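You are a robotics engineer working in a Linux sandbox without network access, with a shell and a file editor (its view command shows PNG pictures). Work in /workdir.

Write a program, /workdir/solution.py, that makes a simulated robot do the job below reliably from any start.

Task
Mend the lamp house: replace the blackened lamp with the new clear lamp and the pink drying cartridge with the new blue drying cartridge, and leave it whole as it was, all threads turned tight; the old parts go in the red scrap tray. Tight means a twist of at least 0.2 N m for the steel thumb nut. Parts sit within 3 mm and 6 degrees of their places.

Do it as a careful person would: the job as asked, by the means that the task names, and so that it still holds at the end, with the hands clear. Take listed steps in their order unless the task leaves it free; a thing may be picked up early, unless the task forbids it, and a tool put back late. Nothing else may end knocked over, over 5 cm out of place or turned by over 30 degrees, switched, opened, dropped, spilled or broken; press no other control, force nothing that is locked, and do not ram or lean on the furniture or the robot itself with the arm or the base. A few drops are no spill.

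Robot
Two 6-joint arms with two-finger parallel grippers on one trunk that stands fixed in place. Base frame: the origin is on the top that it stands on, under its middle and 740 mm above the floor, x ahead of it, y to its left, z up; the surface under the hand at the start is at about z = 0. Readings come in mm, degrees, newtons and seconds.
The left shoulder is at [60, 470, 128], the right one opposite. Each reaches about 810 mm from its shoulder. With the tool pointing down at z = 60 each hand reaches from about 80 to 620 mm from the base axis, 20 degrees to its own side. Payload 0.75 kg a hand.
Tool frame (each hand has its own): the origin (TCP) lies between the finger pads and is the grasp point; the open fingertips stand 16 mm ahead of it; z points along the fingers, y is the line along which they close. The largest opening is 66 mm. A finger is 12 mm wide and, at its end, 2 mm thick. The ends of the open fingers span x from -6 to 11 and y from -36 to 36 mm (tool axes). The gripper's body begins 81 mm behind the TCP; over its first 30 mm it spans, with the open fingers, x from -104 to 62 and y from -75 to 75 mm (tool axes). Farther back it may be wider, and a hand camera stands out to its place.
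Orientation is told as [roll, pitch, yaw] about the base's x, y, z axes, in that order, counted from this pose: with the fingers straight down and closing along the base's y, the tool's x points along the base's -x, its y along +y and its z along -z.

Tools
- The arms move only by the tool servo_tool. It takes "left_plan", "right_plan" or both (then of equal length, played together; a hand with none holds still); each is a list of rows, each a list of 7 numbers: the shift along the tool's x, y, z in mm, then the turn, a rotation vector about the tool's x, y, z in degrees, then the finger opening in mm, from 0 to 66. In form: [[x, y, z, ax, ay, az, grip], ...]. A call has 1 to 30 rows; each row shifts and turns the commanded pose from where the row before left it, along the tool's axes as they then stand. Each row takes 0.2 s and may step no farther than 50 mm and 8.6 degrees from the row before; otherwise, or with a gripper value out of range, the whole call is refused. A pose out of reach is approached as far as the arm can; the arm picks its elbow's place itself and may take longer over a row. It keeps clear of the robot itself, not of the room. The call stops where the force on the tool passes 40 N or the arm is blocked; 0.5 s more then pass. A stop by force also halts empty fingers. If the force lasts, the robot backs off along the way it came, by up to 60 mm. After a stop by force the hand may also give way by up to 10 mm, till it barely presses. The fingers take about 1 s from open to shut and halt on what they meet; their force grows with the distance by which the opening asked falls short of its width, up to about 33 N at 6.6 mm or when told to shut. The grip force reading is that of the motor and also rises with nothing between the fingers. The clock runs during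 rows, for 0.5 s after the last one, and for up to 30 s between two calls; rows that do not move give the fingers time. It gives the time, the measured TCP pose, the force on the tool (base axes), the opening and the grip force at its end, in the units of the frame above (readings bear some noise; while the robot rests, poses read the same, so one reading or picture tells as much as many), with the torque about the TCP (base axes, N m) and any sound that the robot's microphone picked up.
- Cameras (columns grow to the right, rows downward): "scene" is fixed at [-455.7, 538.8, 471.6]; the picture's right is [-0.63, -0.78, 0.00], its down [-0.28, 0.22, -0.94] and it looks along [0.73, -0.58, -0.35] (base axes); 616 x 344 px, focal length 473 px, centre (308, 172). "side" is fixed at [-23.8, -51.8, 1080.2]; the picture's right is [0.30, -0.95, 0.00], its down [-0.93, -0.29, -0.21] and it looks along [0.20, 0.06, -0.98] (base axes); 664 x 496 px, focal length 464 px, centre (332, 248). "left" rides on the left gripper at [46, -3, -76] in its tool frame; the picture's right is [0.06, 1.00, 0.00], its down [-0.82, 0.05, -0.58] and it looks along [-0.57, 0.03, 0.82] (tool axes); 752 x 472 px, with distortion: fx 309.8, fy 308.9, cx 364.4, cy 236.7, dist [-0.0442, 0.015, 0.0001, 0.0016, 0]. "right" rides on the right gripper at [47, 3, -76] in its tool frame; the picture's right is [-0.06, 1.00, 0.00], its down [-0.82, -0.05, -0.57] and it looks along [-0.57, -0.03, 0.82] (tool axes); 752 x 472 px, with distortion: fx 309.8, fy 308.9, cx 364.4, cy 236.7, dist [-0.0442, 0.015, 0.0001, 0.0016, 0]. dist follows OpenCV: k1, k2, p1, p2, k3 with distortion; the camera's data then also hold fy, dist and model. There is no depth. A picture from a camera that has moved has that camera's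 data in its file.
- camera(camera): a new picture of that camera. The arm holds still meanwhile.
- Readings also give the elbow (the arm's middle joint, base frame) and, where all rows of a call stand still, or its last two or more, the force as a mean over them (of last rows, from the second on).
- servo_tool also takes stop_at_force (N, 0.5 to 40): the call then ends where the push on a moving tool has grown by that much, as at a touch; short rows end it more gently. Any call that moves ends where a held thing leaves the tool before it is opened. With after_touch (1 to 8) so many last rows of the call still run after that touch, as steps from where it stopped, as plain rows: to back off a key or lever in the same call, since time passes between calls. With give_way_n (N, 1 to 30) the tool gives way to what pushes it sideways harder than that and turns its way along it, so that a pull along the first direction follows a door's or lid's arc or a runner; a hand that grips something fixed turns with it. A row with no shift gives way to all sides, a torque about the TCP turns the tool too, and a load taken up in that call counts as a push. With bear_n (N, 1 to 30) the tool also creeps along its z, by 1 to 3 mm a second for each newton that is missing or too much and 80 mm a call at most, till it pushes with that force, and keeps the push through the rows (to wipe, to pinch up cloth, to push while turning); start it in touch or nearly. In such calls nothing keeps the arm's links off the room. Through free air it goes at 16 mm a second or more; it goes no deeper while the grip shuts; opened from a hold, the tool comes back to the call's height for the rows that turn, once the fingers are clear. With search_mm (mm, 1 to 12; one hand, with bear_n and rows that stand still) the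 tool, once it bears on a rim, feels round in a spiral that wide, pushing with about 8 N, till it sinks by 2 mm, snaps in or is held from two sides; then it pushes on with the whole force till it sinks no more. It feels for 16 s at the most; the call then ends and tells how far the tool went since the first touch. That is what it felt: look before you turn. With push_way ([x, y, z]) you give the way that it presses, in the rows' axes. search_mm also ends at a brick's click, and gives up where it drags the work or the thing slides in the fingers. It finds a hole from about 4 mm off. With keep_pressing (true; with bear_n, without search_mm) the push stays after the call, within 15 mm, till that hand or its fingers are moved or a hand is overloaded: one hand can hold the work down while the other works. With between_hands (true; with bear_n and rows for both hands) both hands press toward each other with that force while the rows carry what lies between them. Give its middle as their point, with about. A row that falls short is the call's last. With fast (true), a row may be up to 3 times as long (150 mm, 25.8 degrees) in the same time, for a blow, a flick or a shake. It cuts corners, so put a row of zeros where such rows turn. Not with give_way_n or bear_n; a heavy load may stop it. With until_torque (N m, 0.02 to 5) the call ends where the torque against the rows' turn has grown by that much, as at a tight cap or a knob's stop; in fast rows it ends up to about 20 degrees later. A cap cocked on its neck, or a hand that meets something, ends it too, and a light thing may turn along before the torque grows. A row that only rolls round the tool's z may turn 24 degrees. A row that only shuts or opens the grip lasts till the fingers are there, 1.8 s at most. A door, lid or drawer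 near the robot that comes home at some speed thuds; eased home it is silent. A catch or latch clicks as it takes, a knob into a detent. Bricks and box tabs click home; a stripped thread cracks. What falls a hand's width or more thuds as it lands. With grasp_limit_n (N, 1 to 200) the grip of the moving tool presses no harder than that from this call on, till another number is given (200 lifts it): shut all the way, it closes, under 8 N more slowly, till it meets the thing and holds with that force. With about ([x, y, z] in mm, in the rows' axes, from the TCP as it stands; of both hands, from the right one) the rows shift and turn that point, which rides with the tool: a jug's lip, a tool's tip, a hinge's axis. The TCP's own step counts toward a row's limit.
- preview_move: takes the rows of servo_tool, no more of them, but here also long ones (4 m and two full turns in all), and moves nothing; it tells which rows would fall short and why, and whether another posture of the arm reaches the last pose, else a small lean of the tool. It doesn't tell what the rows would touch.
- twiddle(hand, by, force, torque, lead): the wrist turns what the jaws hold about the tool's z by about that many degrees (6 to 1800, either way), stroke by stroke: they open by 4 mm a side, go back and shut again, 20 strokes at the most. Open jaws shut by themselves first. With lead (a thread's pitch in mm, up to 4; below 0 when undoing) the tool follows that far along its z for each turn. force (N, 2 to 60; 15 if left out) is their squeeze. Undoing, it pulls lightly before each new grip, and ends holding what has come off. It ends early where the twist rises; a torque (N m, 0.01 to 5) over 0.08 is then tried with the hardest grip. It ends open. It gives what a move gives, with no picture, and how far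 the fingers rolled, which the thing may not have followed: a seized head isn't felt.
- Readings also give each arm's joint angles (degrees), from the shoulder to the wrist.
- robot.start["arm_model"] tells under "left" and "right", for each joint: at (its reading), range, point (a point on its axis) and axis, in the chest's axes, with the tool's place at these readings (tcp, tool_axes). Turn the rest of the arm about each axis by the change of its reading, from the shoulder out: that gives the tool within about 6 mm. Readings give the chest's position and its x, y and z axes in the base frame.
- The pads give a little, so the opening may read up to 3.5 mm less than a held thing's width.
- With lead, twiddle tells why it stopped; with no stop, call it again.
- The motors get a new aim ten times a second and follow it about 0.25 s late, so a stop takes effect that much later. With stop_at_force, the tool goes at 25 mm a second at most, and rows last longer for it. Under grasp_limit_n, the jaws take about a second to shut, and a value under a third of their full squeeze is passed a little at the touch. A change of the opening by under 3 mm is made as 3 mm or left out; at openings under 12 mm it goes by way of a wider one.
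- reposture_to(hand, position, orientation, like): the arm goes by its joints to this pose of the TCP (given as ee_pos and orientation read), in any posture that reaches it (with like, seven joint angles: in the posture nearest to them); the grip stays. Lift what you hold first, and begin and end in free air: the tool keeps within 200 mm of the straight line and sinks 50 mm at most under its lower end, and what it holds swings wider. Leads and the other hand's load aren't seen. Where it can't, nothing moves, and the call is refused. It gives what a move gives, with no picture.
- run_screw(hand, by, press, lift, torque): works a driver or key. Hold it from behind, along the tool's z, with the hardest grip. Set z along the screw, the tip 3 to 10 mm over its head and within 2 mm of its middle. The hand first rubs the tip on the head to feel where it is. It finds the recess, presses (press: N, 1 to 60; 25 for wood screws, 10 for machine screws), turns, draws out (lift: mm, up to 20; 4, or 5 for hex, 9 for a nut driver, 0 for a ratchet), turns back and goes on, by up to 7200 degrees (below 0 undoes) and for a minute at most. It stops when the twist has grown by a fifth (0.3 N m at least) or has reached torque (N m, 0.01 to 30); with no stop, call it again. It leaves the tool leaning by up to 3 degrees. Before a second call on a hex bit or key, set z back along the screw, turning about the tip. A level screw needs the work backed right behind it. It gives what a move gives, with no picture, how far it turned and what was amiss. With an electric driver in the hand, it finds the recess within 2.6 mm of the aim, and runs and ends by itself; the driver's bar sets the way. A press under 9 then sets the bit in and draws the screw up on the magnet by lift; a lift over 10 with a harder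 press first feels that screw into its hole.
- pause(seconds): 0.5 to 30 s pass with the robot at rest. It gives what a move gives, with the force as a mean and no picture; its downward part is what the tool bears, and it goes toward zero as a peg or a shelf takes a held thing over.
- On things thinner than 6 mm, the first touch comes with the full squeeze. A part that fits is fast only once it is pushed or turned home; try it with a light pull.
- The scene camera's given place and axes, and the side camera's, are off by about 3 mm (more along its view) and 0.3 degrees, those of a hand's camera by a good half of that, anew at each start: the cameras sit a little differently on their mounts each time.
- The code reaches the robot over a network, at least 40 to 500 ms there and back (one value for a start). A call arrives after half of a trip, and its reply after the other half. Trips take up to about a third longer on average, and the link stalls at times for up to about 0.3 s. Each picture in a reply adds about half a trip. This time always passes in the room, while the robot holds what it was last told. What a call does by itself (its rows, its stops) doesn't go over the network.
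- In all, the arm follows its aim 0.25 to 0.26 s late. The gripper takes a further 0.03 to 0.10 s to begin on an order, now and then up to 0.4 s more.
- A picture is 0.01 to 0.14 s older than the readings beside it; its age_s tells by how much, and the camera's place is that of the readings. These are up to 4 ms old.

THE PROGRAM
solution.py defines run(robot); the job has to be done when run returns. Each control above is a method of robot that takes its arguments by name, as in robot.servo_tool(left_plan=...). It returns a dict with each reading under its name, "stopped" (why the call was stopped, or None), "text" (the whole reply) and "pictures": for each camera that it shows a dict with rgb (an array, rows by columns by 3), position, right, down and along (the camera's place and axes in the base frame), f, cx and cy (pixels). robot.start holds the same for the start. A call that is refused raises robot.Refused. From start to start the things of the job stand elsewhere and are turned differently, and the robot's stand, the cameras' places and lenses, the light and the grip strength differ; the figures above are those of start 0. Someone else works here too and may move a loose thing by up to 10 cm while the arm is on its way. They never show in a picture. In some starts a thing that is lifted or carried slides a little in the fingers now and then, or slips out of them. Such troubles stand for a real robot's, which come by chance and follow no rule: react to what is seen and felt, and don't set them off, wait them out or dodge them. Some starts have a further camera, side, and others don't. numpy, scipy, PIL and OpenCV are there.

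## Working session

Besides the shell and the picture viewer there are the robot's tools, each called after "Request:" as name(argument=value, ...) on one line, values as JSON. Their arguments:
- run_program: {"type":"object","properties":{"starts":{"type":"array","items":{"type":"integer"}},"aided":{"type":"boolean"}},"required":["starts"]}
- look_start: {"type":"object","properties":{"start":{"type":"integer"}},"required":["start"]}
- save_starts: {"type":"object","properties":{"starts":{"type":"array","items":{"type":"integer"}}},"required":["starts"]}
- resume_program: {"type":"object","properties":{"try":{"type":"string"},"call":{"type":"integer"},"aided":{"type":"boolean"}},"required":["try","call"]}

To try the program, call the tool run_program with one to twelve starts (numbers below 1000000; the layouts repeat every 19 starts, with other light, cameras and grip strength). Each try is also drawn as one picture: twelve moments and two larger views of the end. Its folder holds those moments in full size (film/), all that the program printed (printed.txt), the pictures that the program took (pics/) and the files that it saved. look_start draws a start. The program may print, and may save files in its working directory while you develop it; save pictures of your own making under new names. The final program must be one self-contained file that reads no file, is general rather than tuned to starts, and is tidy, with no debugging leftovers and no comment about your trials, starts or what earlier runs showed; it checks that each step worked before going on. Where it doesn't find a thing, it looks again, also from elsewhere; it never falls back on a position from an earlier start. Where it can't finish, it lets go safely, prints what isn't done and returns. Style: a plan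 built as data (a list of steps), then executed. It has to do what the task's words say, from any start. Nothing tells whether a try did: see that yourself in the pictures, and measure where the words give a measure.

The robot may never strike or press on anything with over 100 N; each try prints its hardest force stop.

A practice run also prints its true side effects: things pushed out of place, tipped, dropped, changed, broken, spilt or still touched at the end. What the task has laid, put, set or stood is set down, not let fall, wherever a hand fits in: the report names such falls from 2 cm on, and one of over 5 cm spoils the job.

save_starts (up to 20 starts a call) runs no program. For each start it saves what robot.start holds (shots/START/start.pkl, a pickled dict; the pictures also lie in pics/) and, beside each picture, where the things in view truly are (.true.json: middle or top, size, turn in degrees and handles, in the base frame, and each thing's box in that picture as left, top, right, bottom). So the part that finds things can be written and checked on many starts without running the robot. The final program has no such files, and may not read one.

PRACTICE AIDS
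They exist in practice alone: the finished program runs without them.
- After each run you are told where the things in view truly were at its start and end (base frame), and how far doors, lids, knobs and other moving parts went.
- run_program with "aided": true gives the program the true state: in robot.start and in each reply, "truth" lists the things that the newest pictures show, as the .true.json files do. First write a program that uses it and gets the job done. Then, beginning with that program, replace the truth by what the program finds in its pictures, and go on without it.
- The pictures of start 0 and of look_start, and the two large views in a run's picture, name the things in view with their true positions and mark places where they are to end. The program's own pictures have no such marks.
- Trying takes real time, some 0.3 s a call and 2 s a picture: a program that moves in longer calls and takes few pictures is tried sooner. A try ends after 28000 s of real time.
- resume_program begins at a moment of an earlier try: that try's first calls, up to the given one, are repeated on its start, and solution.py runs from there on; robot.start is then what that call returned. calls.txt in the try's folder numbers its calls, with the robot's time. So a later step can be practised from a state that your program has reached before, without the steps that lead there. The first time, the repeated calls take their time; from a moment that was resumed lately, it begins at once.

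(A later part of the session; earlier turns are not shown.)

```bash
cd /workdir && cat src/c_kin.py
```

```text
# ------------------------------------------------------------------ the arms

PAD, MAST = 3.0, pose((3, 0, 71), turn(Y * -18))

# Spheres (centre in the tool's frame, radius) that the robot keeps away from its own body.
GUARDED = np.array([(x, side * y, z, radius) for x, y, z, radius in ((2, 33, 3, 1), (1, 37, -32, 12), (-1, 45, -76, 21))
                    for side in (-1, 1)] + [(49, 0, -87, 0), (-93, 0, -117, 10), (7, 0, -141, 26)], float)


def signed_angle(a, b, axis):
    def dot(u, v):
        return (u * v).sum(-1)
    return np.degrees(np.arctan2(dot(np.cross(a, b), axis), dot(a, b) - dot(a, axis) * dot(b, axis)))


class Kinematics:
    """Waist, shoulder, elbow and ball wrist, with sizes and ranges from the arm's model."""

    JOINTS = [0, 1, 3, 4, 5, 6]

    def __init__(self, model, chest):
        points = carry(chest, np.array(model["point"], float)[self.JOINTS])
        axes = np.array(model["axis"], float)[self.JOINTS] @ chest[:3, :3].T
        tool = chest @ pose(model["tcp"], squared(np.array(model["tool_axes"], float).T))
        self.shoulder, elbow, wrist = points[[1, 2, 4]]
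        self.upper, self.fore = np.linalg.norm(elbow - self.shoulder), np.linalg.norm(wrist - elbow)
        self.hand = np.linalg.norm(tool[:3, 3] - wrist)
        pitch, fore = np.cross(Z, wrist - self.shoulder), wrist - elbow
        ways = [Z, pitch, pitch, fore, np.cross(fore, tool[:3, 2]), tool[:3, 2]]
        signs = np.sign((axes * ways).sum(1))[:, None]
        travel = (np.array(model["range"], float) - np.array(model["at"], float)[:, None])[self.JOINTS]
        self.range = np.sort(self.solve(tool[None])[0].T + signs * travel, axis=1)

    def solve(self, T):
        """Joint angles, elbows and wrists for a stack of poses."""
        wrist = T[:, :3, 3] - self.hand * T[:, :3, 2]
        way = wrist - self.shoulder
        span = np.linalg.norm(way, axis=1)
        ahead = unit(way * [1, 1, 0])
        pitch = np.cross(Z, ahead)
        lift = np.arccos(np.clip((self.upper ** 2 + span ** 2 - self.fore ** 2) / (2 * self.upper * span), -1, 1))
        lean = (np.arccos(way[:, 2] / span) - lift)[:, None]
        upper = np.sin(lean) * ahead + np.cos(lean) * Z
        elbow = self.shoulder + self.upper * upper
        fore, tool_z = unit(wrist - elbow), T[:, :3, 2]
        hinge = unit(np.cross(fore, tool_z))
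        angles = np.stack([np.degrees(np.arctan2(ahead[:, 1], ahead[:, 0])), np.degrees(lean[:, 0]),
                           signed_angle(upper, fore, pitch), signed_angle(pitch, hinge, fore),
                           signed_angle(fore, tool_z, hinge), signed_angle(hinge, T[:, :3, 1], tool_z)], 1)
        return angles, elbow, wrist

    def angles(self, T):
        return self.solve(T[None])[0][0]

    def forward(self, q):
        R = turn(Z * q[0]) @ turn(Y * q[1])
        p = self.shoulder + self.upper * R[:, 2]
        R = R @ turn(Y * q[2])
        p = p + self.fore * R[:, 2]
        R = R @ turn(Z * q[3]) @ turn(Y * q[4]) @ turn(Z * q[5])
        return pose(p + self.hand * R[:, 2], R)

    def leg(self, qa, qb, pace=35.0):
        """Poses on the straight way between two postures, a row apart; the last joint never passes its ends."""
        a, b = (self.forward(np.r_[q[:5], 0]) for q in (qa, qb))
        distance, angle = gap(a, b)
        n = int(np.ceil(max(distance / pace, (angle + abs(qb[5] - qa[5])) / min(pace, 8.0), 1e-6)))
        return [between(a, b, t) @ pose(R=turn(Z * (qa[5] + t * (qb[5] - qa[5])))) for t in (np.arange(n) + 1) / n]

    def bent(self, q, errors):
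        """The true joint angles: the readings, plus their offsets, plus the sag under gravity."""
        fore = np.sin(np.radians(q[1] + q[2]))
        lever = np.sin(np.radians(q[1])) + fore
        return q + errors[:6] + np.array([0, errors[6] * lever, errors[7] * fore, 0, 0, 0])


def finger_shape(width):
    """The outlines of both fingers in the tool's frame."""
    shape = Shape(1.0)
    for side in (-1, 1):
        def at(x, out, z):
            return x, side * (width / 2 + out), z
        shape.line(at(7.3, 0, 16.1), at(-0.5, 0, 16.1), (0, -side, 1), "dark")
        shape.line(at(-2.2, 0.15, 14.1), at(-15.9, 3.9, -23.9), (-1, -side, 0), "dark")
        shape.line(at(8.7, 3.1, 14.1), at(13.3, 13.0, -8.9), (1, 0, 1), "dark")
    return shape


def finger_hulls(width):
    """Convex bodies that cover each finger, in the tool's frame."""
    blade = [(8.3, 0, 16.1), (-1.5, 0, 16.1), (8.3, 2.3, 16.1), (19.5, 5, -40), (19.5, 26, -40),
             (-27, 7, -55), (-27, 30, -55)]
    root = [(21, 5, -32), (21, 40, -32), (21, 5, -62), (21, 40, -62), (-10, 7, -60), (-10, 40, -60)]
    return [(np.array(hull, float) + (0, width / 2, 0)) * (1, side, 1) for hull in (blade, root) for side in (-1, 1)]


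def hand_spheres(width):
    """Centres and radii, with a margin, of spheres that cover the fingers and the hand."""
    rows = []
    for z in (15, 10, 4, -4, -14, -25, -36, -47, -59, -72):
        back = min(16 - z, 56)
        inner, outer = 1 + 0.09 * back, 1.5 + (0.42 * back if z > -30 else 38)
        xs, ys = (-1 - 0.36 * back, 3, 7.5 + 0.2 * back), np.linspace(inner, outer, 2 + int(outer / 16))
        rows += [(x, side * (width / 2 + y), z, 1 + 0.06 * back) for side, x, y in product((-1, 1), xs, ys)]
    rows += [(x, y, -93, 19) for x in (-23, 0, 23) for y in np.linspace(-63, 63, 7)]
    rows += [(54, 0, -86, 19), (-84, 0, -122, 32), (-52, 0, -122, 32), (-95, 12, -111, 17), (-95, -12, -111, 17)]
    return np.array(rows + [(0, 0, z, 47) for z in (-130, -165, -200)], float)


class Hitch(Exception):
    """Something went otherwise than planned, and the step has to look again."""


class Arm:
    """One arm. Its poses are true ones: the readings corrected by the calibration."""

    FRICTION = np.array([0.2, 0.42, 0.28, 0.03, 0.05, 0.25])
    STIFFNESS = np.array([85, 190, 230, 43, 80, 20])

    def __init__(self, robot, side):
        start = robot.start
        self.robot, self.side = robot, side
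        chest = pose(start["chest position"], np.array(start["chest axes"], float).T)
        self.kin = Kinematics(start["arm_model"][side], chest)
        self.errors, self.clicks, self.stalls = np.zeros(8), 0, []
        x, y, _ = self.kin.shoulder
        self.feet = Shape().rod(0, 0, 0, 21, 61).rod(x, y, 0, 95, 115).box((-220, y - 69, 0), (x, y + 69, 114))
        self.take(start)
        self.aim, self.grip = self.read, self.width
        self.told_mount = self.mount = inv(self.read) @ View(start["pictures"][side]).T
        self.home = pose(self.kin.shoulder + (210, 0, 180), DOWN)

    def take(self, reply):
        R = Rotation.from_euler("xyz", reply[self.side + "_orientation"], degrees=True).as_matrix()
        self.read = pose(reply[self.side + "_ee_pos"], R @ DOWN)
        self.width = reply[self.side + "_gripper_width"]
        self.force = np.array(reply[self.side + "_force"], float)
        self.stopped, self.text = reply.get("stopped"), reply.get("text", "")
        self.clicks += any("heard" in line and ("click" in line or "snap" in line) for line in self.text.splitlines())

    @property
    def q(self):
        return self.kin.angles(self.read)

    @property
    def posture(self):
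        return self.kin.bent(self.q, self.errors)

    @property
    def T(self):
        return self.kin.forward(self.posture)

    def readings_for(self, posture):
        return 2 * posture - self.kin.bent(posture, self.errors)

    def leeway(self, poses, elbow):
        """How far the hand is from where the robot will not take it: round its feet, its mast and the upper arm."""
        points = GUARDED[:, :3] @ poses[:, :3, :3].transpose(0, 2, 1) + poses[:, None, :3, 3]
        spaces = (self.feet.distance(points), from_line(points, MAST[:3, 3], carry(MAST, 900 * Z)) - 31,
                  from_line(points, self.kin.shoulder, elbow[:, None]) - 56)
        return (np.min(spaces, 0) - GUARDED[:, 3]).min(1)

    def reach(self, poses):
        """Postures, elbows, wrists, and the degrees or mm left to the nearest limit (below 0: out of reach)."""
        poses = np.reshape(poses, (-1, 4, 4))
        q, elbow, wrist = self.kin.solve(poses)
        told = q - self.errors[:6]
        limits = (np.minimum(told - self.kin.range[:, 0], self.kin.range[:, 1] - told).min(1) - 4,
                  np.minimum(q[:, 2], told[:, 2]) - 13, told[:, 4] - 14, 110 - np.abs(told[:, 3]),
                  self.leeway(poses, elbow) + 2)
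        return q, elbow, wrist, np.min(limits, 0)

    def spun(self, T, spin):
        """The pose T, rolled till the last joint stands at the given angle."""
        return T @ pose(R=turn(Z * (spin + self.errors[5] - self.kin.angles(T)[5])))

    def bodies(self):
        _, elbow, wrist, _ = self.reach(self.T)
        links = ((self.kin.shoulder, elbow[0], 45), (elbow[0], wrist[0], 42), (wrist[0], self.T[:3, 3], 55))
        return [(Shape().rod(0, 0, 0, np.linalg.norm(b - a), radius), pose(a, swing(Z, b - a)))
                for a, b, radius in links]

    def play(self, aims, **options):
        """Run through commanded poses, one row each."""
        for first in range(0, len(aims), 30):
            chain = [self.aim] + aims[first:first + 30]
            steps = [inv(a) @ b for a, b in zip(chain, chain[1:])]
            rows = [[float(v) for v in (*step[:3, 3], *turn_of(step[:3, :3]), self.grip)] for step in steps]
            try:
                self.take(self.robot.servo_tool(**{self.side + "_plan": rows}, **options))
            except self.robot.Refused as refusal:
                raise Hitch(f"a move was refused: {refusal}") from refusal
            self.aim = chain[-1]
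            if self.stopped or "bear_n" in options:
                self.aim = self.read
            if self.stopped:
                break

    def drive(self, goals, lean, pace, free=True, **options):
        """Go through joint readings, the last one overshot by lean to overcome the joints' friction."""
        aims = [self.aim]
        for q in goals[:-1] + [goals[-1] + lean]:
            aims += self.kin.leg(self.kin.angles(aims[-1]), np.clip(q, *self.kin.range.T), pace)
        self.play(aims[1:] + aims[-1:] * 2, **options)
        if free:
            short = gap(self.read, self.kin.forward(goals[-1]))[0]
            log("short", short, self.force) if short > 7 else 0
            if short + np.linalg.norm(self.force) / 2 > 25:
                self.stopped = self.stopped or "it is blocked"
                self.stalls.append(self.T)
            if self.stopped:
                raise Hitch(f"the {self.side} arm was stopped: {self.stopped}")
            aim = self.kin.angles(self.aim)
            aim += 0.75 * (self.q + lean - aim) * (np.abs(lean) > 0.9 * self.FRICTION)
            self.aim = self.kin.forward(np.clip(aim, self.q - 1.5 * self.FRICTION, self.q + 1.5 * self.FRICTION))

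    def follow(self, postures, pace=30.0, **options):
        goals = [self.readings_for(q) for q in postures]
        way = goals[-1] - (goals[-2] if len(goals) > 1 else self.q)
        self.drive(goals, np.clip(way / 0.3, -1, 1) * self.FRICTION, pace, **options)

    def gets_to(self, goal):
        """Whether a straight move leads to a pose, with no joint past its end or going the long way round."""
        q, _, _, room = self.reach(goal)
        return room[0] > -4 and np.abs(q - self.posture).max() < 180

    def go(self, goal, pace=20.0, **options):
        """Move straight to a true pose."""
        if not self.gets_to(goal):
            raise Hitch(f"a pose is out of the {self.side} arm's reach")
        self.follow([self.kin.angles(goal)], pace, **options)

    def settle(self, goal, within=0.7, point=(0, 0, 0), height=1.5, pace=20.0, tries=8):
        """Bring a point of the tool to where it would be in the goal pose, in spite of the joints' friction."""
        self.go(goal, pace)
        target = self.readings_for(self.kin.angles(goal))
        for tried in range(tries):
            miss = carry(goal, point) - carry(self.T, point)
            slack = 1.0 if tried < tries / 2 else 1.4
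            if np.hypot(*miss[:2]) < within * slack and abs(miss[2]) < height * slack and gap(goal, self.T)[1] < 1.2:
                return
            way = target - self.q
            move = np.abs(way) > 0.07 * np.array([1, 1, 1, 1.8, 1.8, 3])
            self.drive([np.where(move, target, self.kin.angles(self.aim))], np.sign(way) * self.FRICTION * move, pace)

    def jaws(self, width, force=200):
        self.grip = float(width)
        self.play([self.aim] * 4, grasp_limit_n=force)

    def roll(self, angle, rise=0.0, rest=1, pace=22, lean=0 * Z, **options):
        """Turn what lies between the middles of the pads about the tool's z, leaning aside on the way,
        and tell how far the wrist went."""
        before, n = self.q[5], max(int(np.ceil(abs(angle) / pace)), 1)
        aims = [shifted(self.aim, Z * rise * t + lean) @ pose(PAD * X, turn(Z * angle * t)) @ pose(-PAD * X)
                for t in np.arange(not lean.any(), n + 1) / n]
        self.play(aims + [shifted(aims[-1], -lean)] * rest, **options)
        return self.q[5] - before

    def push(self, goal, force, point=(0, 0, 0), pace=4.0):
        """Go to a pose against a force at a point of the tool; each soft joint gets its share of the push."""
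        q = self.readings_for(self.kin.angles(goal))
        q += 360 * np.round((self.q - q) / 360)
        moves = np.array([carry(self.kin.forward(q + e), point) - carry(self.kin.forward(q - e), point)
                          for e in np.eye(6)])
        bend = np.degrees(moves @ force / 2000 / np.radians(1) / self.STIFFNESS)
        self.drive([q], bend + np.clip((bend + q - self.q) / 0.3, -1, 1) * self.FRICTION, pace, False)

    def relax(self):
        """Take the strain off a hand that bears on something: a stop at a touch makes its pose the commanded one."""
        self.play([shifted(self.aim, -Z * step) for step in (2, 4, 6, 8)], stop_at_force=1)

    def bear(self, way, force, rows=8, **options):
        """Push along a direction of the base frame, creeping on for as long as the work yields."""
        own = self.read[:3, :3].T @ self.told(way)
        self.play([self.aim] * rows, bear_n=force, push_way=[float(v) for v in own], **options)

    def told(self, way):
        """A true direction as the readings have it."""
        return unit(self.kin.forward(self.readings_for(self.kin.angles(shifted(self.T, way))))[:3, 3]
                    - self.kin.forward(self.readings_for(self.posture))[:3, 3])

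    def look(self):
        """A picture from the hand, placed by the calibration, with the fingers masked."""
        view = View(self.robot.camera(camera=self.side)["pictures"][self.side])
        view.T = self.T @ self.mount
        for hull in finger_hulls(self.width):
            view.hide(carry(self.T, hull), 3)
        return view

    def find_fingers(self):
        """Learn how the camera sits on its mount from where it sees the fingers."""
        view = View(self.robot.camera(camera=self.side)["pictures"][self.side])
        view.T = self.told_mount
        fit = seek_shape(view, finger_shape(self.width), np.eye(4), (2, 2, 2, 0.05, 0.05, 0.05), 18)
        if fit.share > 0.8:
            self.mount = inv(fit.T) @ self.told_mount
        return fit.share > 0.8
```

```bash
cd /workdir && cat src/a_geom.py src/d_things.py
```

```text
"""Mend the lamp house: new lamp, new drying cartridge, the old ones in the scrap tray, the thumb nuts tight.

The plan is the list in Mender.steps. Each step measures the things by their colours and edges in the pictures,
moves the arms clear of all that is known, and checks what it did; after a hitch it looks again and starts over.
Lengths are in mm, angles in degrees, forces in N; a pose is a 4 by 4 matrix in the base frame.
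"""
from functools import cached_property, lru_cache
from itertools import product

import cv2
import numpy as np
from scipy.optimize import least_squares
from scipy.spatial import ConvexHull
from scipy.spatial.transform import Rotation

DOWN = np.diag([-1.0, 1.0, -1.0])
X, Y, Z = np.eye(3)


def unit(v):
    v = np.asarray(v, float)
    return v / (np.linalg.norm(v, axis=-1, keepdims=True) + 1e-12)


def turn(vector):
    """Rotation matrix of a rotation vector in degrees."""
    return cv2.Rodrigues(np.radians(np.asarray(vector, float)))[0]


def turn_of(R):
    return Rotation.from_matrix(R).as_rotvec(degrees=True)


def pose(p=(0, 0, 0), R=np.eye(3)):
    T = np.eye(4)
    T[:3, :3], T[:3, 3] = R, p
    return T


def flat(x, y, yaw=0.0, z=0.0):
    return pose((x, y, z), turn(Z * yaw))


def inv(T):
    return pose(-T[:3, :3].T @ T[:3, 3], T[:3, :3].T)


def carry(T, points):
    return np.asarray(points, float) @ T[:3, :3].T + T[:3, 3]


def shifted(T, by):
    return pose(T[:3, 3] + np.asarray(by, float), T[:3, :3])


def heading(v):
    return float(np.degrees(np.arctan2(v[1], v[0])))


def angle_between(a, b):
    return float(np.degrees(np.arccos(np.clip(unit(a) @ unit(b), -1, 1))))


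def swing(a, b):
    """The least rotation that takes the direction a to b."""
    return turn(unit(np.cross(a, b)) * angle_between(a, b))


def gap(A, B):
    """Distance in mm and angle in degrees between two poses."""
    return (float(np.linalg.norm(A[:3, 3] - B[:3, 3])),
            float(np.linalg.norm(turn_of(A[:3, :3].T @ B[:3, :3]))))


def between(A, B, t):
    R = A[:3, :3] @ turn(t * turn_of(A[:3, :3].T @ B[:3, :3]))
    return pose(A[:3, 3] + t * (B[:3, 3] - A[:3, 3]), R)


def from_line(points, a, b):
    """Distances of points from the line between a and b."""
    share = np.clip(((points - a) * (b - a)).sum(-1) / np.square(b - a).sum(-1), 0, 1)
    return np.linalg.norm(points - a - share[..., None] * (b - a), axis=-1)


def squared(R):
    u, _, v = np.linalg.svd(R)
    return u @ v


# ------------------------------------------------------------------ the things

HALF_TURN = flat(0, 0, 180)


class Thing:
    """Something that stands free, lies on another thing (perched), or is carried by the house or a hand (host)."""

    GROUND, SPINS = "table", (0,)
    usual, sure, stands = 0, 0.5, True

    def __init__(self, name, shape, spots, low, high, rests=(np.eye(4),), cell=10, yaws=range(0, 180, 10)):
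        self.name, self.shape, self.spots, self.rests, self.cell, self.yaws = name, shape, spots, rests, cell, yaws
        self.low, self.high = np.array(low, float), np.array(high, float)
        self.corners = np.array(list(product(*zip(low, high))), float)
        self.hull = np.array(list(product(*(np.linspace(a, b, 2 + int((b - a) / 28)) for a, b in zip(low, high)))))
        self.patches = [spots.resting(rest).surround(self.GROUND, carry(rest, self.corners), 1.2 * cell + 2)
                        for rest in rests]
        self.host, self.local, self.floor, self.grasp = None, None, 0.0, None
        self.last, self.doubted, self.perched, self.fallen = pose(200 * X), False, False, False

    @property
    def T(self):
        return self.local if self.host is None else self.host.T @ self.local

    @property
    def known(self):
        return self.local is not None and (not isinstance(self.host, Thing) or self.host.known)

    @property
    def middle(self):
        return carry(self.T, (self.low + self.high) / 2)

    @property
    def place(self):
        return self.T if self.known else self.last

    def put(self, local, host=None, perched=False):
        self.host, self.local, self.perched = host, local, perched

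    def lose(self):
        self.last, self.fallen = self.T, self.fallen or self.host is not None
        self.put(None)

    def face_like(self, T):
        """Of the two poses in which a thing looks the same, take the one that is nearer to T."""
        if self.yaws[-1] < 180 and self.T[:3, 0] @ T[:3, 0] < 0:
            self.local = self.local @ HALF_TURN

    def resting(self):
        """The number of the way in which it rests, and its place (x, y, yaw) on the table."""
        way = int(np.argmax([rest[2, :3] @ self.T[2, :3] for rest in self.rests]))
        level = self.T @ inv(self.rests[way])
        return way, np.r_[level[:2, 3], heading(level[:3, 0])]


class Grasp:
    """The tool's pose in a part's frame, the part's width there, and how far the jaws open for it."""

    AWKWARD = 3

    def __init__(self, T, width, play, cost=0.0):
        self.T, self.width, self.opening, self.cost = T, width, width + play, cost


class Part(Thing):
    """A round part with its origin at its lower end, gripped from above, aslant or by its ends."""

    GROUND = "ground"
    SPINS = range(0, 360, 15)

    def __init__(self, name, shape, patches, length, width, widest, middle, sure=0.58):
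        radius, self.stands = (width + widest) / 4, length < width
        lying = pose(Z * radius, turn(Y * 90) @ turn(Z * 180)) @ pose((0, 0, -length / 2))
        rests = (np.eye(4), lying, pose(Z * length, DOWN))
        super().__init__(name, shape, patches, (-widest / 2, -widest / 2, 0), (widest / 2, widest / 2, length),
                         rests, 5, range(0, 360, 20))
        self.usual, self.sure = int(not self.stands), sure
        self.grasps = [Grasp(pose((PAD, 0, length + 6), DOWN), width, 10)] if self.stands else []
        slants = {45: 0.5, 135: 0.5} if self.stands else {38: 0.2, 46: 0, 55: 0.3, 66: 0.6, 90: 0.6, 115: 3, 132: 3}
        for slant, roll, lean, along in product(slants, (0, 180), (0, -20, 20), (0, -10, 9)):
            sin, cos = np.sin(np.radians(slant)), abs(np.cos(np.radians(slant)))
            beyond = min(10, (radius - 2.5 - 5.5 * cos - (width / 2 + 4) * np.sin(np.radians(abs(lean)))) / sin)
            beyond = (4 + (slant < 90)) * (not lean) if self.stands else beyond
            if beyond > 2 and (not along or (slant >= 66 and not self.stands)):
                held = pose(Z * (middle + along), turn(Z * lean) @ turn(Y * slant) @ DOWN @ turn(Z * roll))
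                cost = slants[slant] + 0.7 * (roll == 0) + Grasp.AWKWARD * (bool(lean) + bool(along))
                self.grasps.append(Grasp(held @ pose((-3, 0, beyond - 16)), width, 9, cost))
        for roll, lean in product((90, -90), (0, -25, 25)):
            held = pose(Z * length / 2, turn(Z * lean) @ turn(Y * 90) @ DOWN @ turn(Z * roll))
            self.grasps.append(Grasp(held @ pose((-3, 0, min(radius - 4, 8) - 16)), length, 9, 4 + abs(lean) / 25))

    def resting(self):
        way = int(np.argmin([abs(rest[2, 2] - self.T[2, 2]) for rest in self.rests]))
        ahead = self.T[:3, 2] if way == 1 else self.T[:3, 0] * self.rests[way][0, 0]
        return way, np.r_[self.middle[:2], heading(ahead)]


class Hood(Thing):
    """It is carried by the faces of its handle; when it has toppled, it is stood up by the handle's ends."""

    grasps = [Grasp(flat(0, 0, yaw) @ pose((2, 0, 88), DOWN), 10, 16) for yaw in (0, 180)]
    grasps += [Grasp(pose(Z * 81, turn(X * slant) @ DOWN @ turn(Z * roll)) @ pose((-PAD, 0, -9)),
                     34, 14, 1 + abs(abs(slant) - 45) / 25)
               for slant, roll in product((-73, -60, -45, -25, 25, 45, 60, 73), (-90, 90))]

    @staticmethod
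    def tipped(sideways, endways=0):
        """Its pose on the table when it is tipped by these angles."""
        R = turn(Y * endways) @ turn(X * sideways)
        corners = np.array(list(product((-65, 65), (-29, 29), (-33, 33)))) @ R.T
        return pose(-Z * corners[:, 2].min(), R) @ pose(-33 * Z)


class House(Thing):
    grasps = [Grasp(flat(0, 0, yaw) @ pose(Z * 103, turn(Y * lean) @ DOWN) @ pose((-PAD, 0, -16)),
                    10, 16, abs(lean) / 20)
              for yaw, lean in product((0, 180), (0, -15, 15, -30, 30))]


STUDS = (-48.0, 48.0)
HOOD_SEAT, LAMP_SEAT, CARTRIDGE_SEAT = pose((0, 0, 30)), pose((-18, 0, 30.5)), pose((20.8, 0, 29.8))
NUT_SEATS = [pose((x, 0, 96)) for x in STUDS]
TRAY_FLOOR, TIGHT = 4.0, 0.21
SPUN = {spin: flat(0, 0, spin) for spin in Part.SPINS}
LEAFLET_REST = pose((0, -97, 1), turn(X * -28.4))


@lru_cache(maxsize=None)
def bare_house():
    """How the lamp house looks without its hood."""
    patches = Patches().face("grey", (-78, -39, 0, 39, 78), (-43, -25, 25, 43), [30], Z)
    return Thing("lamp house", Shape(), patches, (-85, -50, 0), (85, 50, 30)).patches


def make_house():
    shape = Shape().box((-85, -50, 0), (85, 50, 30), "cool", 5).box((45, -60, 5), (70, -50, 25))
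    shape.box((-70, 50, 5), (-45, 60, 25))
    x = LAMP_SEAT[0, 3]
    shape.rod(x, 0, 30, 41.5, 14.5).ring(x, 0, 41.5, 14.5, "light").ring(x, 0, 41.5, 8.3, "dark")
    x = CARTRIDGE_SEAT[0, 3]
    shape.rod(x, 0, 30, 43.5, 14, "dark").rim(x, 0, 43.5, 14, 1, "dark").rim(x, 0, 30, 14, -1, "dark")
    for x in STUDS:
        post = Shape(1.5).rod(x, 0, 30, 93, 4.8, "any")
        shape = shape + post.rod(x, 0, 93, 104, 3, "any").ring(x, 0, 105, 2.3, "any")
    patches = Patches().face("green", (-12, -4, 4, 12), [0], [117], Z)
    patches.face("dark top", (-26, 0, 26), (-21, 21), [96], Z).face("dark top", (-60, 60), (-24, 24), [96], Z)
    for way in (-1, 1):
        patches.face("green", (-10, 0, 10), [5 * way], [108], Y * way)
        patches.face("dark side", (-58, -40, 40, 58), [29 * way], (38, 62, 88), Y * way)
        patches.face("dark side", [65 * way], (-20, 0, 20), (38, 62, 88), X * way)
        patches.face("grey", (-78, -40, 0, 40, 78), [42 * way], [30], Z + Y * 3 * way)
        patches.face("grey", [77 * way], (-25, 0, 25), [30], Z + X * 3 * way)
    return House("lamp house", shape, patches, (-85, -50, 0), (85, 50, 96), cell=8)


def make_hood():
    shape = Shape().box((-65, -29, 0), (65, 29, 66), "dark").box((-17, -5, 64), (17, 5, 90), "green", 2)
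    patches = Patches().face("green", (-12, -4, 4, 12), [0], [87], Z)
    patches.face("dark", (-60, -26, 0, 26, 60), (-23, 23), [66], Z)
    for way in (-1, 1):
        shape.ring(48 * way, 0, 66, 3.5, "any")
        patches.face("dark", (-58, -40, 40, 58), [29 * way], (8, 32, 58), Y * way)
        patches.face("dark", [65 * way], (-20, 0, 20), (8, 32, 58), X * way)
        patches.face("green", (-10, 0, 10), [5 * way], [79], Y * way)
    return Hood("hood", shape, patches, (-65, -29, 0), (65, 29, 66), [Hood.tipped(angle) for angle in (0, 90, -90)], 8)


def make_nut(name):
    shape = Shape(1.5).rod(0, 0, 0, 4.5, 8).rod(0, 0, 4.5, 17, 12.65, "neutral").ring(0, 0, 4.5, 12.65, "neutral")
    shape.ring(0, 0, 17, 12.6, "steel").ring(0, 0, 17, 3.4, "dark")
    shape.ring(0, 0, 0, 8, "any").ring(0, 0, 0, 3.4, "dark")
    patches = Patches().disc("pale", 8, 17).disc("pale", 8, 0, -1).barrel("grey", 12.7, (5, 12))
    return Part(name, shape, patches, 17, 25.4, 25.4, 10)


def make_lamp(name, clear):
    shape = Shape(1.5).rod(0, 0, 1, 11.2, 7.85, "brass").rim(0, 0, 0.2, 7.2, -1, "brass")
    shape.rod(0, 0, 11.2, 19.2, 14.8, "neutral").rim(0, 0, 11.2, 14.8, -1, "neutral").ring(0, 0, 19.2, 14.8, "any")
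    tone = "neutral" if clear else "dark"
    shape.rod(0, 0, 19.2, 51, 14, tone, clear).rim(0, 0, 51, 14, 1, tone)
    shape.rod(0, 0, 51, 56, 9, None, clear).rim(0, 0, 56, 9, 1, tone)
    if clear:
        shape.rod(0, 0, 25, 45, 7.5, "any").ring(0, 0, 45, 7.5, "any")
    colour = "grey" if clear else "dark"
    patches = Patches().barrel("brass", 7.65, (2, 5, 8)).disc("brass", 4, 0, -1)
    patches.barrel(colour, 13.1, (24, 31, 38, 45, 51)).disc(colour, 6, 56)
    return Part(name, shape, patches, 56, 28, 30, 35)


def make_cartridge(name, tone):
    shape = Shape(1.5).rod(0, 0, 0, 6.3, 9.8, "light").rim(0, 0, 0.5, 9.3, -1, "light")
    shape.rim(0, 0, 6.3, 9.8, -1, tone, True)
    shape.rod(0, 0, 6.3, 42, 8.8, tone).rod(0, 0, 42, 48, 10, tone).rim(0, 0, 48, 10, 1, tone)
    patches = Patches().barrel(tone, 9, (11, 20, 29, 38, 45)).disc(tone, 6, 48)
    patches.barrel("grey", 9.8, (1, 3)).disc("grey", 5, 0, -1)
    return Part(name, shape, patches, 48, 19.6, 20, 29, 0.45)


def make_holder():
    shape = Shape().box((-100.5, -24, 0), (100.5, 24, 19))
    for way in (-1, 1):
        shape.line((-98, 24 * way, 19), (98, 24 * way, 19), Y * way, "light")
        shape.line((100.5 * way, -21, 19), (100.5 * way, 21, 19), X * way, "light")
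    for x, radius in ((-77.7, 8.66), (-25.9, 10.65), (25.9, 8.66), (77.7, 10.65)):
        shape.ring(x, 0, 19, radius, "dark")
    patches = Patches().face("white", (-95, -52, 0, 52, 95), (-18, 0, 18), [19], Z)
    patches.face("dim", (-77.7, -25.9, 25.9, 77.7), (-2, 2), [19], Z)
    return Thing("holder", shape, patches, (-100.5, -24, 0), (100.5, 24, 19), cell=8)


def make_tray():
    shape = Shape().box((-84, -54, 0), (84, 54, 2)).box((-85, -55, 0), (85, 55, 30), "red", 1.5, solid=False)
    for way in (-1, 1):
        shape.box((-84, 53 * way - 1.5, 0), (84, 53 * way + 1.5, 29))
        shape.box((83 * way - 1.5, -54, 0), (83 * way + 1.5, 54, 29))
    patches = Patches().face("red", (-77, -40, 0, 40, 77), (-47, 0, 47), [28], Z)
    return Thing("tray", shape, patches, (-85, -55, 0), (85, 55, 30))


def make_leaflet():
    """The leaning board, in a frame with z up its face."""
    shape = Shape(6).box((-212, 0, 0), (212, 5, 302)).box((-170, 0, 0), (170, 90, 210))
    shape.box((-170, 0, 0), (170, 170, 110))
    for way in (-1, 1):
        shape.line((210 * way, 0, 0), (210 * way, 0, 300), X * way, "any")
        shape.line((-210, 0, 150 + 150 * way), (210, 0, 150 + 150 * way), Z * way, "cool" if way < 0 else "any")
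    patches = Patches().face("dark", (-45, -20, 0), [0], [88], -Y).face("dark", (85, 125, 165), [0], (55, 85), -Y)
    patches.face("dark", [160], [0], [215], -Y)
    patches.face("pale", (-190, -130, -70, 35, 120, 190), [0], [8], -Y).face("pale", (-170, -80, 20), [0], [240], -Y)
    patches.face("pale", (-198, 200), [0], (60, 110, 160, 230), -Y).face("pale", (-80, 30), [0], [130], -Y)
    return Thing("leaflet", shape, patches, (-210, 0, 0), (210, 0, 30), (LEAFLET_REST,), 18, range(0, 360, 8))


def robot_bodies():
    """The mast between the arms and the feet of the arms."""
    feet = Shape().rod(0, 0, 0, 45, 50).box((-34, -32, 0), (36, 32, 88))
    for y in (-470, 470):
        feet.rod(60, y, 0, 20, 108).rod(60, y, 0, 150, 70).box((-155, y - 50, 0), (0, y + 50, 60))
    return [(feet, np.eye(4)), (Shape().rod(0, 0, 0, 900, 26), MAST)]
```

```bash
cd /workdir && cat src/e_room.py
```

```text
# ------------------------------------------------------------------ the room: places, and the ways between them

class Site:
    """A pose for a part on the table, in the tray or on the lamp house (its host), with the lift that clears it."""

    def __init__(self, local, support=None, lift=45.0, cost=0.0, floor=0.0):
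        self.local, self.support, self.lift, self.cost, self.floor = local, support, lift, cost, floor
        self.T, self.host = support.T @ local if support else local, None if floor else support


class Hop:
    """One carry of a part: the arm, the grasp, and the tool's poses at the start and at the site."""

    def __init__(self, arm, grasp, start, site, end):
        self.arm, self.grasp, self.start, self.site, self.end = arm, grasp, start, site, end


class Room:
    BACK_OFF = 65.0

    def __init__(self, arms):
        self.arms, self.fixed, self.taken, self.troubles, self.slack = arms, robot_bodies(), [], [], 0.0
        self.leaflet, self.tray, self.house, self.holder = make_leaflet(), make_tray(), make_house(), make_holder()
        self.hood, self.nuts = make_hood(), [make_nut("thumb nut") for _ in STUDS]
        self.old_lamp, self.new_lamp = make_lamp("blackened lamp", False), make_lamp("clear lamp", True)
        self.old_cartridge = make_cartridge("pink cartridge", "pink")
        self.new_cartridge = make_cartridge("blue cartridge", "blue")
        self.things = [self.leaflet, self.tray, self.house, self.holder, self.new_cartridge, self.new_lamp,
                       self.hood, *self.nuts, self.old_lamp, self.old_cartridge]
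        for thing, seat in zip(self.things[6:], (HOOD_SEAT, *NUT_SEATS, LAMP_SEAT, CARTRIDGE_SEAT)):
            thing.put(seat, self.house)

    def carried_by(self, host):
        return [thing for thing in self.things if thing.host is host]

    def whole(self, thing):
        """The shape of a thing together with what sits on it."""
        return sum((part.shape.moved(part.local[:3, 3]) for part in self.carried_by(thing)), thing.shape)

    def bodies(self, without=(), held=False):
        return self.fixed + [(thing.shape, thing.T) for thing in self.things if thing.known and thing not in without
                             and thing.host not in without and (held or not isinstance(thing.host, Arm))]

    def distance(self, points, without=()):
        return np.min([shape.distance(carry(inv(T), points)) for shape, T in self.bodies(without)], 0)

    # ---- seeing

    def prepare(self, views, thing):
        """Tell the views what may stand in front of a thing."""
        for view in views:
            links = [body for arm in self.arms if np.linalg.norm(arm.T[:3, 3] - view.eye) > 150
                     for body in arm.bodies()]
            view.blockers = self.bodies([thing], True) + links

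    def patches(self, thing):
        return bare_house() if thing is self.house and self.hood.host is not thing else thing.patches

    def search(self, thing, views, near=None, within=np.inf, way=None, but=()):
        """Look for a thing by its colours: anywhere on the table or near a place, resting in any way or a given one."""
        def allowed(xy):
            ok = (np.abs(xy - (150, 0)) < (620, 490)).all(1)
            apart = 60 if thing is self.leaflet else 0.8 * thing.high[1] - 6
            ok &= self.distance(np.c_[xy, np.full(len(xy), 12.0)], [thing]) > apart
            for wrong in but:
                ok &= np.linalg.norm(xy - wrong, axis=1) > max(22, thing.high[0] / 3)
            return ok if near is None else ok & (np.linalg.norm(xy - near[:2], axis=1) < within)

        self.prepare(views, thing)
        found = {i: patches.search(views, thing.cell, thing.yaws, allowed)
                 for i, patches in enumerate(self.patches(thing)) if way in (None, i)}
        way = max(found, key=lambda i: found[i][1] + 0.2 * (i == thing.usual))
        place, evidence = found[way]
        log("search", thing.name, way, place, evidence)
        if evidence < 0.42:
            return False
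        before, thing.floor = thing.place, TRAY_FLOOR * (thing is not self.tray and self.in_tray(place))
        thing.put(flat(*place, thing.floor) @ thing.rests[way])
        thing.face_like(before)
        if not isinstance(thing, Part):
            sigma = (8, 6, 3, 0.05, 2, 3) if thing is self.leaflet else (8, 8, 0.1, 0.05, 0.05, 4)
            fit = fit_shape(views, self.whole(thing), thing.T, sigma)
            thing.put(fit.T if fit.share > 0.45 else thing.T)
        return True

    def find(self, thing, views):
        """Search on till the edges bear out a place. Each view is fitted by itself, as its own pose is in doubt."""
        found, tried, shape = [(0.5, None)], [], self.whole(thing)
        while len(tried) < 4 and max(share for share, _ in found) < 0.8 - 0.2 * isinstance(thing, Part):
            if not self.search(thing, views, but=tried):
                break
            way, place = thing.resting()
            tried.append(place[:2])
            sigma = np.abs(np.array([(8, 8, 3), (1.5, 1.5, 5)]) @ thing.rests[way][:3, :3]).ravel()
            for T in (thing.T, thing.T @ HALF_TURN) if thing is self.holder else (thing.T,):
                fits = [best_fit(view, shape, T, sigma, [T]) for view in views]
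                shown = sum(len(shape.edges(view, fit.T)[0]) for view, fit in zip(views, fits))
                found.append((sum(fit.count for fit in fits) / (shown + 20), T))
                log("find", thing.name, place, found[-1][0], shown)
        thing.put(max(found, key=lambda entry: entry[0])[1])

    def perches(self, thing, view):
        """The likeliest poses, by its colours, of a thing that has fallen on the lamp house or the holder."""
        levels = [(self.house, 30), (self.house, 96 if self.hood.host is self.house else 43), (self.holder, 19)]
        rests, found = thing.rests, []
        if thing is self.hood:
            levels[-1] = self.house, 0
            rests = [Hood.tipped(*angles) for angles in product(range(-120, 121, 30), (-25, 0, 25))]
        self.prepare([view], thing)
        for (support, height), rest in product(levels, rests):
            if support.known and view.shows(view.project(support.middle)):
                rest, back = shifted(rest, Z * height), inv(support.T)
                place, evidence = thing.spots.resting(rest).search([view], thing.cell, thing.yaws, lambda xy: (
                    np.abs(xy @ back[:2, :2].T + back[:2, 3]) < support.high[:2] + thing.high[0]).all(1))
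                if evidence > 0.35:
                    found.append((evidence, flat(*place) @ rest))
        return [T for _, T in sorted(found, key=lambda entry: -entry[0])[:12]]

    def in_tray(self, place):
        return self.tray.known and bool((np.abs(carry(inv(self.tray.T), np.r_[place[:2], 0])[:2]) < (82, 52)).all())

    def evidence(self, thing, views):
        """How strongly each of the views bears out that a thing is still in its place."""
        self.prepare(views, thing)
        way, place = thing.resting()
        places = place + np.array([(x, y, 0) for x, y in product((-4, 0, 4), repeat=2)])
        return np.array([self.patches(thing)[way].evidence(view, places, True).max() for view in views])

    def refit(self, thing, view, reach=14, doubt=(5, 5, 2, 0.7, 0.7, 4), share=0.45, count=14):
        """Measure a free thing's pose by its edges in a hand's picture; tells the share of them that it found."""
        self.prepare([view], thing)
        way, place = thing.resting()
        fits = []
        for other in (way,) if thing not in self.nuts or way == 1 else (0, 2) if thing.fallen else (0,):
            rest, doubts = thing.rests[other], np.reshape(doubt, (2, 3))
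            guess = flat(*place, thing.floor) @ rest
            if thing.perched:
                guess = thing.T @ inv(thing.rests[way]) @ rest
                doubts = np.outer((1, 2), np.ones(3)) * doubts.max(1)[:, None]
            fit = seek_shape(view, self.whole(thing), guess, np.abs(doubts @ rest[:3, :3]).ravel(), reach, level=True)
            log("refit", thing.name, fit, guess)
            fits.append((fit.share + 0.04 * (other != thing.usual) + 0.03 * (other == way), fit))
        fit = max(fits, key=lambda entry: entry[0])[1]
        if fit.share < share or fit.count < count:
            return 0.0
        thing.local = fit.T
        return fit.share

    def refind(self, thing, view, near, within, fallen=False):
        """Find a thing afresh in a hand's picture: of the likely poses, the one that its edges bear out best."""
        def rate(reach, doubt):
            thing.face_like(before)
            share = self.refit(thing, view, reach, (doubt, doubt, 2, 0.7, 0.7, 9), thing.sure, 35)
            apart = thing is self.hood or self.distance(thing.middle[None], [thing])[0] > 4
            found.append((share * apart - 0.05 * thing.perched, thing.local, thing.floor, thing.perched))

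        def sure(margin):
            return max(entry[0] for entry in found) > thing.sure + margin

        found, tried, before = [(0.0, thing.local, thing.floor, thing.perched)], [], thing.place
        if thing.known and not thing.perched:
            rate(100, 35)
        while len(tried) < 8 and not sure(0.08):
            spots = []
            for way in range(len(thing.rests)):
                if self.search(thing, [view], near, within, way, tried):
                    spots.append(thing.middle[:2])
                    rate(24, 7)
            if not spots:
                break
            tried += spots
        if fallen and not sure(0.2):
            for T in self.perches(thing, view):
                thing.put(T, perched=True)
                thing.floor = 0.0
                rate(24, 7)
        share, thing.local, thing.floor, thing.perched = max(found, key=lambda entry: entry[0])
        return share

    def refit_round(self, thing, view):
        """Measure the neighbours of a thing too, so that the gaps between them are right."""
        for other in self.things[1:]:
            if other is not thing and other.host is None and other.known:
                if other.shape.distance(carry(inv(other.T), carry(thing.T, thing.hull))).min() < 60:
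                    self.refit(other, view, 20, share=0.62, count=50)

    # ---- moving clear of things

    def spaces(self, arm, poses, width, load=None, without=()):
        """For each pose of the tool: the posture, the degrees to the joints' limits, and the free space
        round the fingers with their load and round the rest of the arm."""
        q, elbow, wrist, room = arm.reach(poses)
        spheres = hand_spheres(width)
        fingers = spheres[:, 3] < 10
        if load is not None:
            spheres = np.vstack([spheres, np.c_[carry(load.local, load.hull), np.zeros(len(load.hull))]])
            fingers = np.r_[fingers, np.ones(len(spheres) - len(fingers), bool)]
        ok = room > -4
        T, t = np.reshape(poses, (-1, 4, 4))[ok], np.linspace(0.15, 1, 6)[:, None]
        points = np.concatenate([spheres[:, :3] @ T[:, :3, :3].transpose(0, 2, 1) + T[:, None, :3, 3],
                                 wrist[ok, None] + t * (elbow - wrist)[ok, None]], 1)
        radii, fingers = np.r_[spheres[:, 3], np.full(6, 55.0)], np.r_[fingers, np.zeros(6, bool)]
        low = points[..., 2] - radii
        space = np.minimum(self.distance(points, without) - radii, np.where(fingers & (low > -0.5), low + 10, low))
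        free = np.full((len(q), 2), -99.0)
        free[ok] = np.c_[space[:, fingers].min(1), space[:, ~fingers].min(1)]
        return q, room, free

    def clearance(self, *arguments, **options):
        q, room, free = self.spaces(*arguments, **options)
        return q, room, free.min(1)

    def route(self, arm, goal):
        """Postures that lead the arm and its load to a pose, clear of all that is known."""
        load = next(iter(self.carried_by(arm)), None)
        width = max(arm.width, arm.grip)

        def steps(a, b):
            far, angle = gap(arm.kin.forward(np.r_[a[:5], 0]), arm.kin.forward(np.r_[b[:5], 0]))
            n = int(max(1.15 * far / 28, (1.1 * angle + abs(a[5] - b[5])) / 7.5, np.abs(a - b)[:5].max() / 7)) + 1
            return list(np.linspace(a, b, n + 1)[1:])

        def free(postures):
            _, room, space = self.spaces(arm, [arm.kin.forward(q) for q in postures], width, load)
            return np.where(room[:, None] > -3, space, -99)

        def clear(a, b):
            path = steps(a, b)
            tool = np.array([arm.kin.forward(q)[:3, 3] for q in path])[:, None]
            need = np.minimum(*(np.minimum(space - 1 + margin / 96 * np.linalg.norm(tool - T[:3, 3], axis=2), margin)
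                                for space, T in zip(ends, (arm.T, goal))))
            return (free(path) > need).all()

        def straightened(corners):
            if len(corners) < 2:
                return []
            onward = next(i for i in range(len(corners) - 1, 0, -1) if i == 1 or clear(corners[0], corners[i]))
            return steps(corners[0], corners[onward]) + straightened(corners[onward:])

        start, end, tucked = arm.posture, arm.kin.angles(goal), arm.kin.angles(arm.home)
        ends, random = np.maximum(free([start, end]), -5), np.random.default_rng(len(self.troubles))
        trees = [[start]], [[end]]
        for tried in range(1200):
            margin = np.array([(24, 24), (24, 8), (14, 4), (4, 4)][tried // 300])
            own, other = trees[tried % 2], trees[1 - tried % 2]
            branch = own[int(len(own) * random.uniform() ** 2) * (tried > 40)]
            if tried % 300:
                aim = np.r_[branch[-1][0], tucked[1:5], branch[-1][5]] if tried > 40 and tried % 4 < 2 else other[0][0]
                way = random.uniform(0, 0.6) * (aim - branch[-1]) * random.integers(0, 2, 6).clip(tried % 3 > 0)
                aside = random.normal((0, 0, 90), 45, 3) * min(0.25 + tried / 80, random.uniform(0.2, 1.6))
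                via = arm.kin.angles(shifted(arm.kin.forward(branch[-1] + way), aside))
                if (free([via]) < 0.6 * margin).any() or not clear(branch[-1], via):
                    continue
                own.append(branch := branch + [via])
            for partner in other[:1] + sorted(other[1:], key=lambda chain: np.abs(chain[-1] - branch[-1]).sum())[:2]:
                if clear(branch[-1], partner[-1]):
                    corners = branch + partner[::-1]
                    log("route", arm.side, tried, ends.ravel()) if tried > 100 else 0
                    return straightened(corners[::-1] if tried % 2 else corners)
        raise Hitch(f"no free way for the {arm.side} arm")

    def vantages(self, arm, target, distance):
        """Free poses from which the hand's camera has a place in view, and their postures."""
        outward = heading(target - arm.kin.shoulder)
        tilts = [np.zeros(3)] + [turn(Z * (outward + way)) @ Y * -tilt for way, tilt in
                                 ((0, 25), (0, 45), (60, 35), (-60, 35), (100, 30), (-100, 30), (180, 15))]
        poses = np.array([pose(target, turn(tilt) @ turn(Z * (outward + yaw)) @ DOWN) @ pose((8, 0, -distance))
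                          for tilt in tilts for yaw in range(-135, 136, 45)])
        q, room, free = self.clearance(arm, poses, 66)
        good = (room > 6) & (free > 28)
        return poses[good], q[good]

    # ---- where parts can be set down, and how they get there

    def is_taken(self, spot):
        """Whether something unseen was felt to be in the way there."""
        return any(np.hypot(*(spot - other)[:2]) < 45 for other in self.taken)

    def table_sites(self, part, costs, count, lying=False):
        """The best free sites on the table, which surely extends between the things that stand on it."""
        feet = [(x, y) for x in (-55, 170) for y in (-470, 470)]
        outline = np.vstack([feet] + [carry(thing.T, thing.corners)[:, :2] for thing in self.things
                                      if thing.known and thing.host is None])
        sides = ConvexHull(outline).equations
        spots = np.array([(x, y, 0.0) for x in range(-300, 640, 30) for y in range(-360, 361, 30)])
        spots = spots[[not self.in_tray(p) and not self.is_taken(p) for p in spots]]
        way = 1 if lying else part.usual
        rests = [flat(0, 0, yaw) @ part.rests[way] for yaw in range(0, 360, 30 if way or part is self.hood else 360)]
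        points = spots[:, None, None] + np.array([carry(rest, part.hull) for rest in rests])
        inside = -(points[..., :2] @ sides[:, :2].T + sides[:, 2]).max((2, 3))
        space = self.distance(points, [part]).min(2)
        total = costs(spots)[:, None] + np.clip((55 - space) / 15, 0, 3) + np.clip((60 - inside) / 40, 0, 2)
        total[(space < 20) | (inside < 0)] = np.inf
        return [Site(shifted(rests[k], spots[i]), cost=total[i, k]) for i in np.argsort(total.min(1))[:count]
                for k in np.flatnonzero(np.isfinite(total[i]))]

    def tray_sites(self, part):
        sites = []
        for x, y, yaw in product(range(-54, 55, 18), (-20, 0, 20), range(0, 360, 30)):
            site = Site(flat(x, y, yaw, TRAY_FLOOR) @ part.rests[1], self.tray, 50, max(36 - abs(x), 0) / 3, TRAY_FLOOR)
            axis = carry(site.T, np.outer(np.linspace(0.1, 0.9, 5), Z * part.high[2]))
            if self.distance(axis + Z * 4, [part]).min() > part.high[0] + 3 and not self.is_taken(axis[2]):
                sites.append(site)
        return sites

    def house_site(self, part, seat):
        return Site(seat, self.house, 36.0 if part in self.nuts else 88.0)

    def own_site(self, part):
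        if part.host is self.house:
            return self.house_site(part, part.local)
        return Site(part.T, lift=90.0 if part.perched or (part is self.hood and part.T[2, 2] < 0.9) else 45.0)

    def access(self, arm, part, grasp, sites):
        """For each site, the cost of holding the part there in this grasp, and the tool's pose."""
        numbers, tools = zip(*[(i, site.T @ SPUN[spin] @ grasp.T) for i, site in enumerate(sites)
                               for spin in (part.SPINS if abs(site.T[2, 2]) > 0.7 else (0,))])
        numbers, tools = np.array(numbers), np.array(tools)
        lifts = np.array([site.lift for site in sites])[numbers, None] * Z
        backs = -self.BACK_OFF * tools[:, :3, 2]
        stages = [(share * way, width) for share in (0, 1, 0.4)
                  for way, width in ((backs, grasp.opening), (lifts, grasp.width))]
        cost, posture = np.where(tools[:, 2, 2] < -0.25, grasp.cost, np.inf), np.zeros((len(tools), 6))
        for k, (shift, width) in enumerate(stages):
            alive = np.flatnonzero(np.isfinite(cost))
            if len(alive):
                poses = tools[alive]
                poses[:, :3, 3] += shift[alive]
                q, room, free = self.clearance(arm, poses, width, without=[part])
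                posture[alive] = q if k == 0 else posture[alive]
                tight = (np.clip(1 - room / 20, 0, 1) ** 2 + 2 * np.clip(1 - free / 14, 0, 1) ** 2
                         + np.clip(3 - free, 0, 6) / 2)
                possible = (np.minimum(room, free) > -self.slack) & (np.abs(q - posture[alive]).max(1) < 60)
                cost[alive] += np.where(possible, tight * (1 if k < 2 else 0.7), np.inf)
        lens, feet = (tools @ arm.mount)[:, :3, 3], np.array([site.T[:3, 3] for site in sites])[numbers] + 12 * Z
        alive = np.isfinite(cost)
        sight = lens[alive, None] + np.linspace(0.05, 0.65, 13)[:, None] * (feet - lens)[alive, None]
        hidden = np.clip(1 - self.distance(sight, [part]).min(1) / 16, 0, 1)
        cost[alive] += 3 * hidden + 8 * hidden ** 2 * (sites[0].host is not None and part.host is not self.house)
        for stall in arm.stalls:
            cost += 6 * (np.linalg.norm((tools - stall)[:, :3] @ (0, 0, -80, 1), axis=1) < 85)
        cost += np.abs(posture[:, 5]) / 400 + np.abs(posture[:, 3]) / 100
        best = [np.flatnonzero(numbers == i)[np.argmin(cost[numbers == i])] for i in range(len(sites))]
        return cost[best], tools[best]

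    def plan(self, part, goals, house_arm, held=None):
        """The first hop of the best way to a goal: at once, or through one or two regrasps on the table."""
        def costs(spots):
            return sum(np.linalg.norm(spots[:, :2] - p[:2], axis=1) for p in (part.middle, goals[0].T[:3, 3])) / 250

        @lru_cache(maxsize=None)
        def layer(name):
            if name == "start":
                return [self.own_site(part)]
            if name == "goal":
                return goals
            return self.table_sites(part, costs, 30 + int(25 * self.slack), name == "lying")

        @lru_cache(maxsize=None)
        def table(option, name):
            (arm, grasp), sites = option, layer(name)
            from_above = arm is house_arm and grasp.T[2, 2] <= -0.99
            fits_house = grasp.cost < Grasp.AWKWARD and (from_above or not part.stands)
            if not sites or (sites[0].host and not fits_house):
                return np.full(max(len(sites), 1), np.inf), None
            cost, tools = self.access(arm, part, grasp, sites)
            return cost + np.array([site.cost for site in sites]) / 2 + 2 * self.troubles.count((part, *option)), tools

        def after(names):
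            """For each site of the first layer, the cost of going on from there through the others."""
            if len(names) == 1:
                return 0.0
            onward = {option: (table(option, names[1])[0] + after(names[1:])).min() for option in options}
            return np.min([table(o, names[0])[0] + 5 + onward[o] for o in options if np.isfinite(onward[o])]
                          or [np.inf], 0)

        options = [(arm, grasp) for arm, grasp in product(self.arms, part.grasps) if grasp.cost < Grasp.AWKWARD]
        firsts = {held: 0.0} if held else {o: table(o, "start")[0][0] for o in product(self.arms, part.grasps)}
        firsts = {o: firsts[o] for rank, o in enumerate(sorted(firsts, key=firsts.get))
                  if np.isfinite(firsts[o]) and (o in options or rank < 6)}
        ways = [("goal",), ("table", "goal"), ("table", "table", "goal")]
        if part in self.nuts:
            ways[2:] = ("lying", "goal"), ("lying", "table", "goal")
        best, least = None, np.inf
        for names in ways:
            if least > 7 * len(names) - 3 and firsts:
                onward = after(names)
                for option, first in firsts.items():
                    cost, tools = table(option, names[0])
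                    i = int(np.argmin(cost + onward))
                    if first + (cost + onward)[i] < least:
                        least = first + (cost + onward)[i]
                        start = None if held else table(option, "start")[1][0]
                        best = Hop(*option, start, layer(names[0])[i], tools[i])
        log("plan", part.name, best, least)
        return best
```

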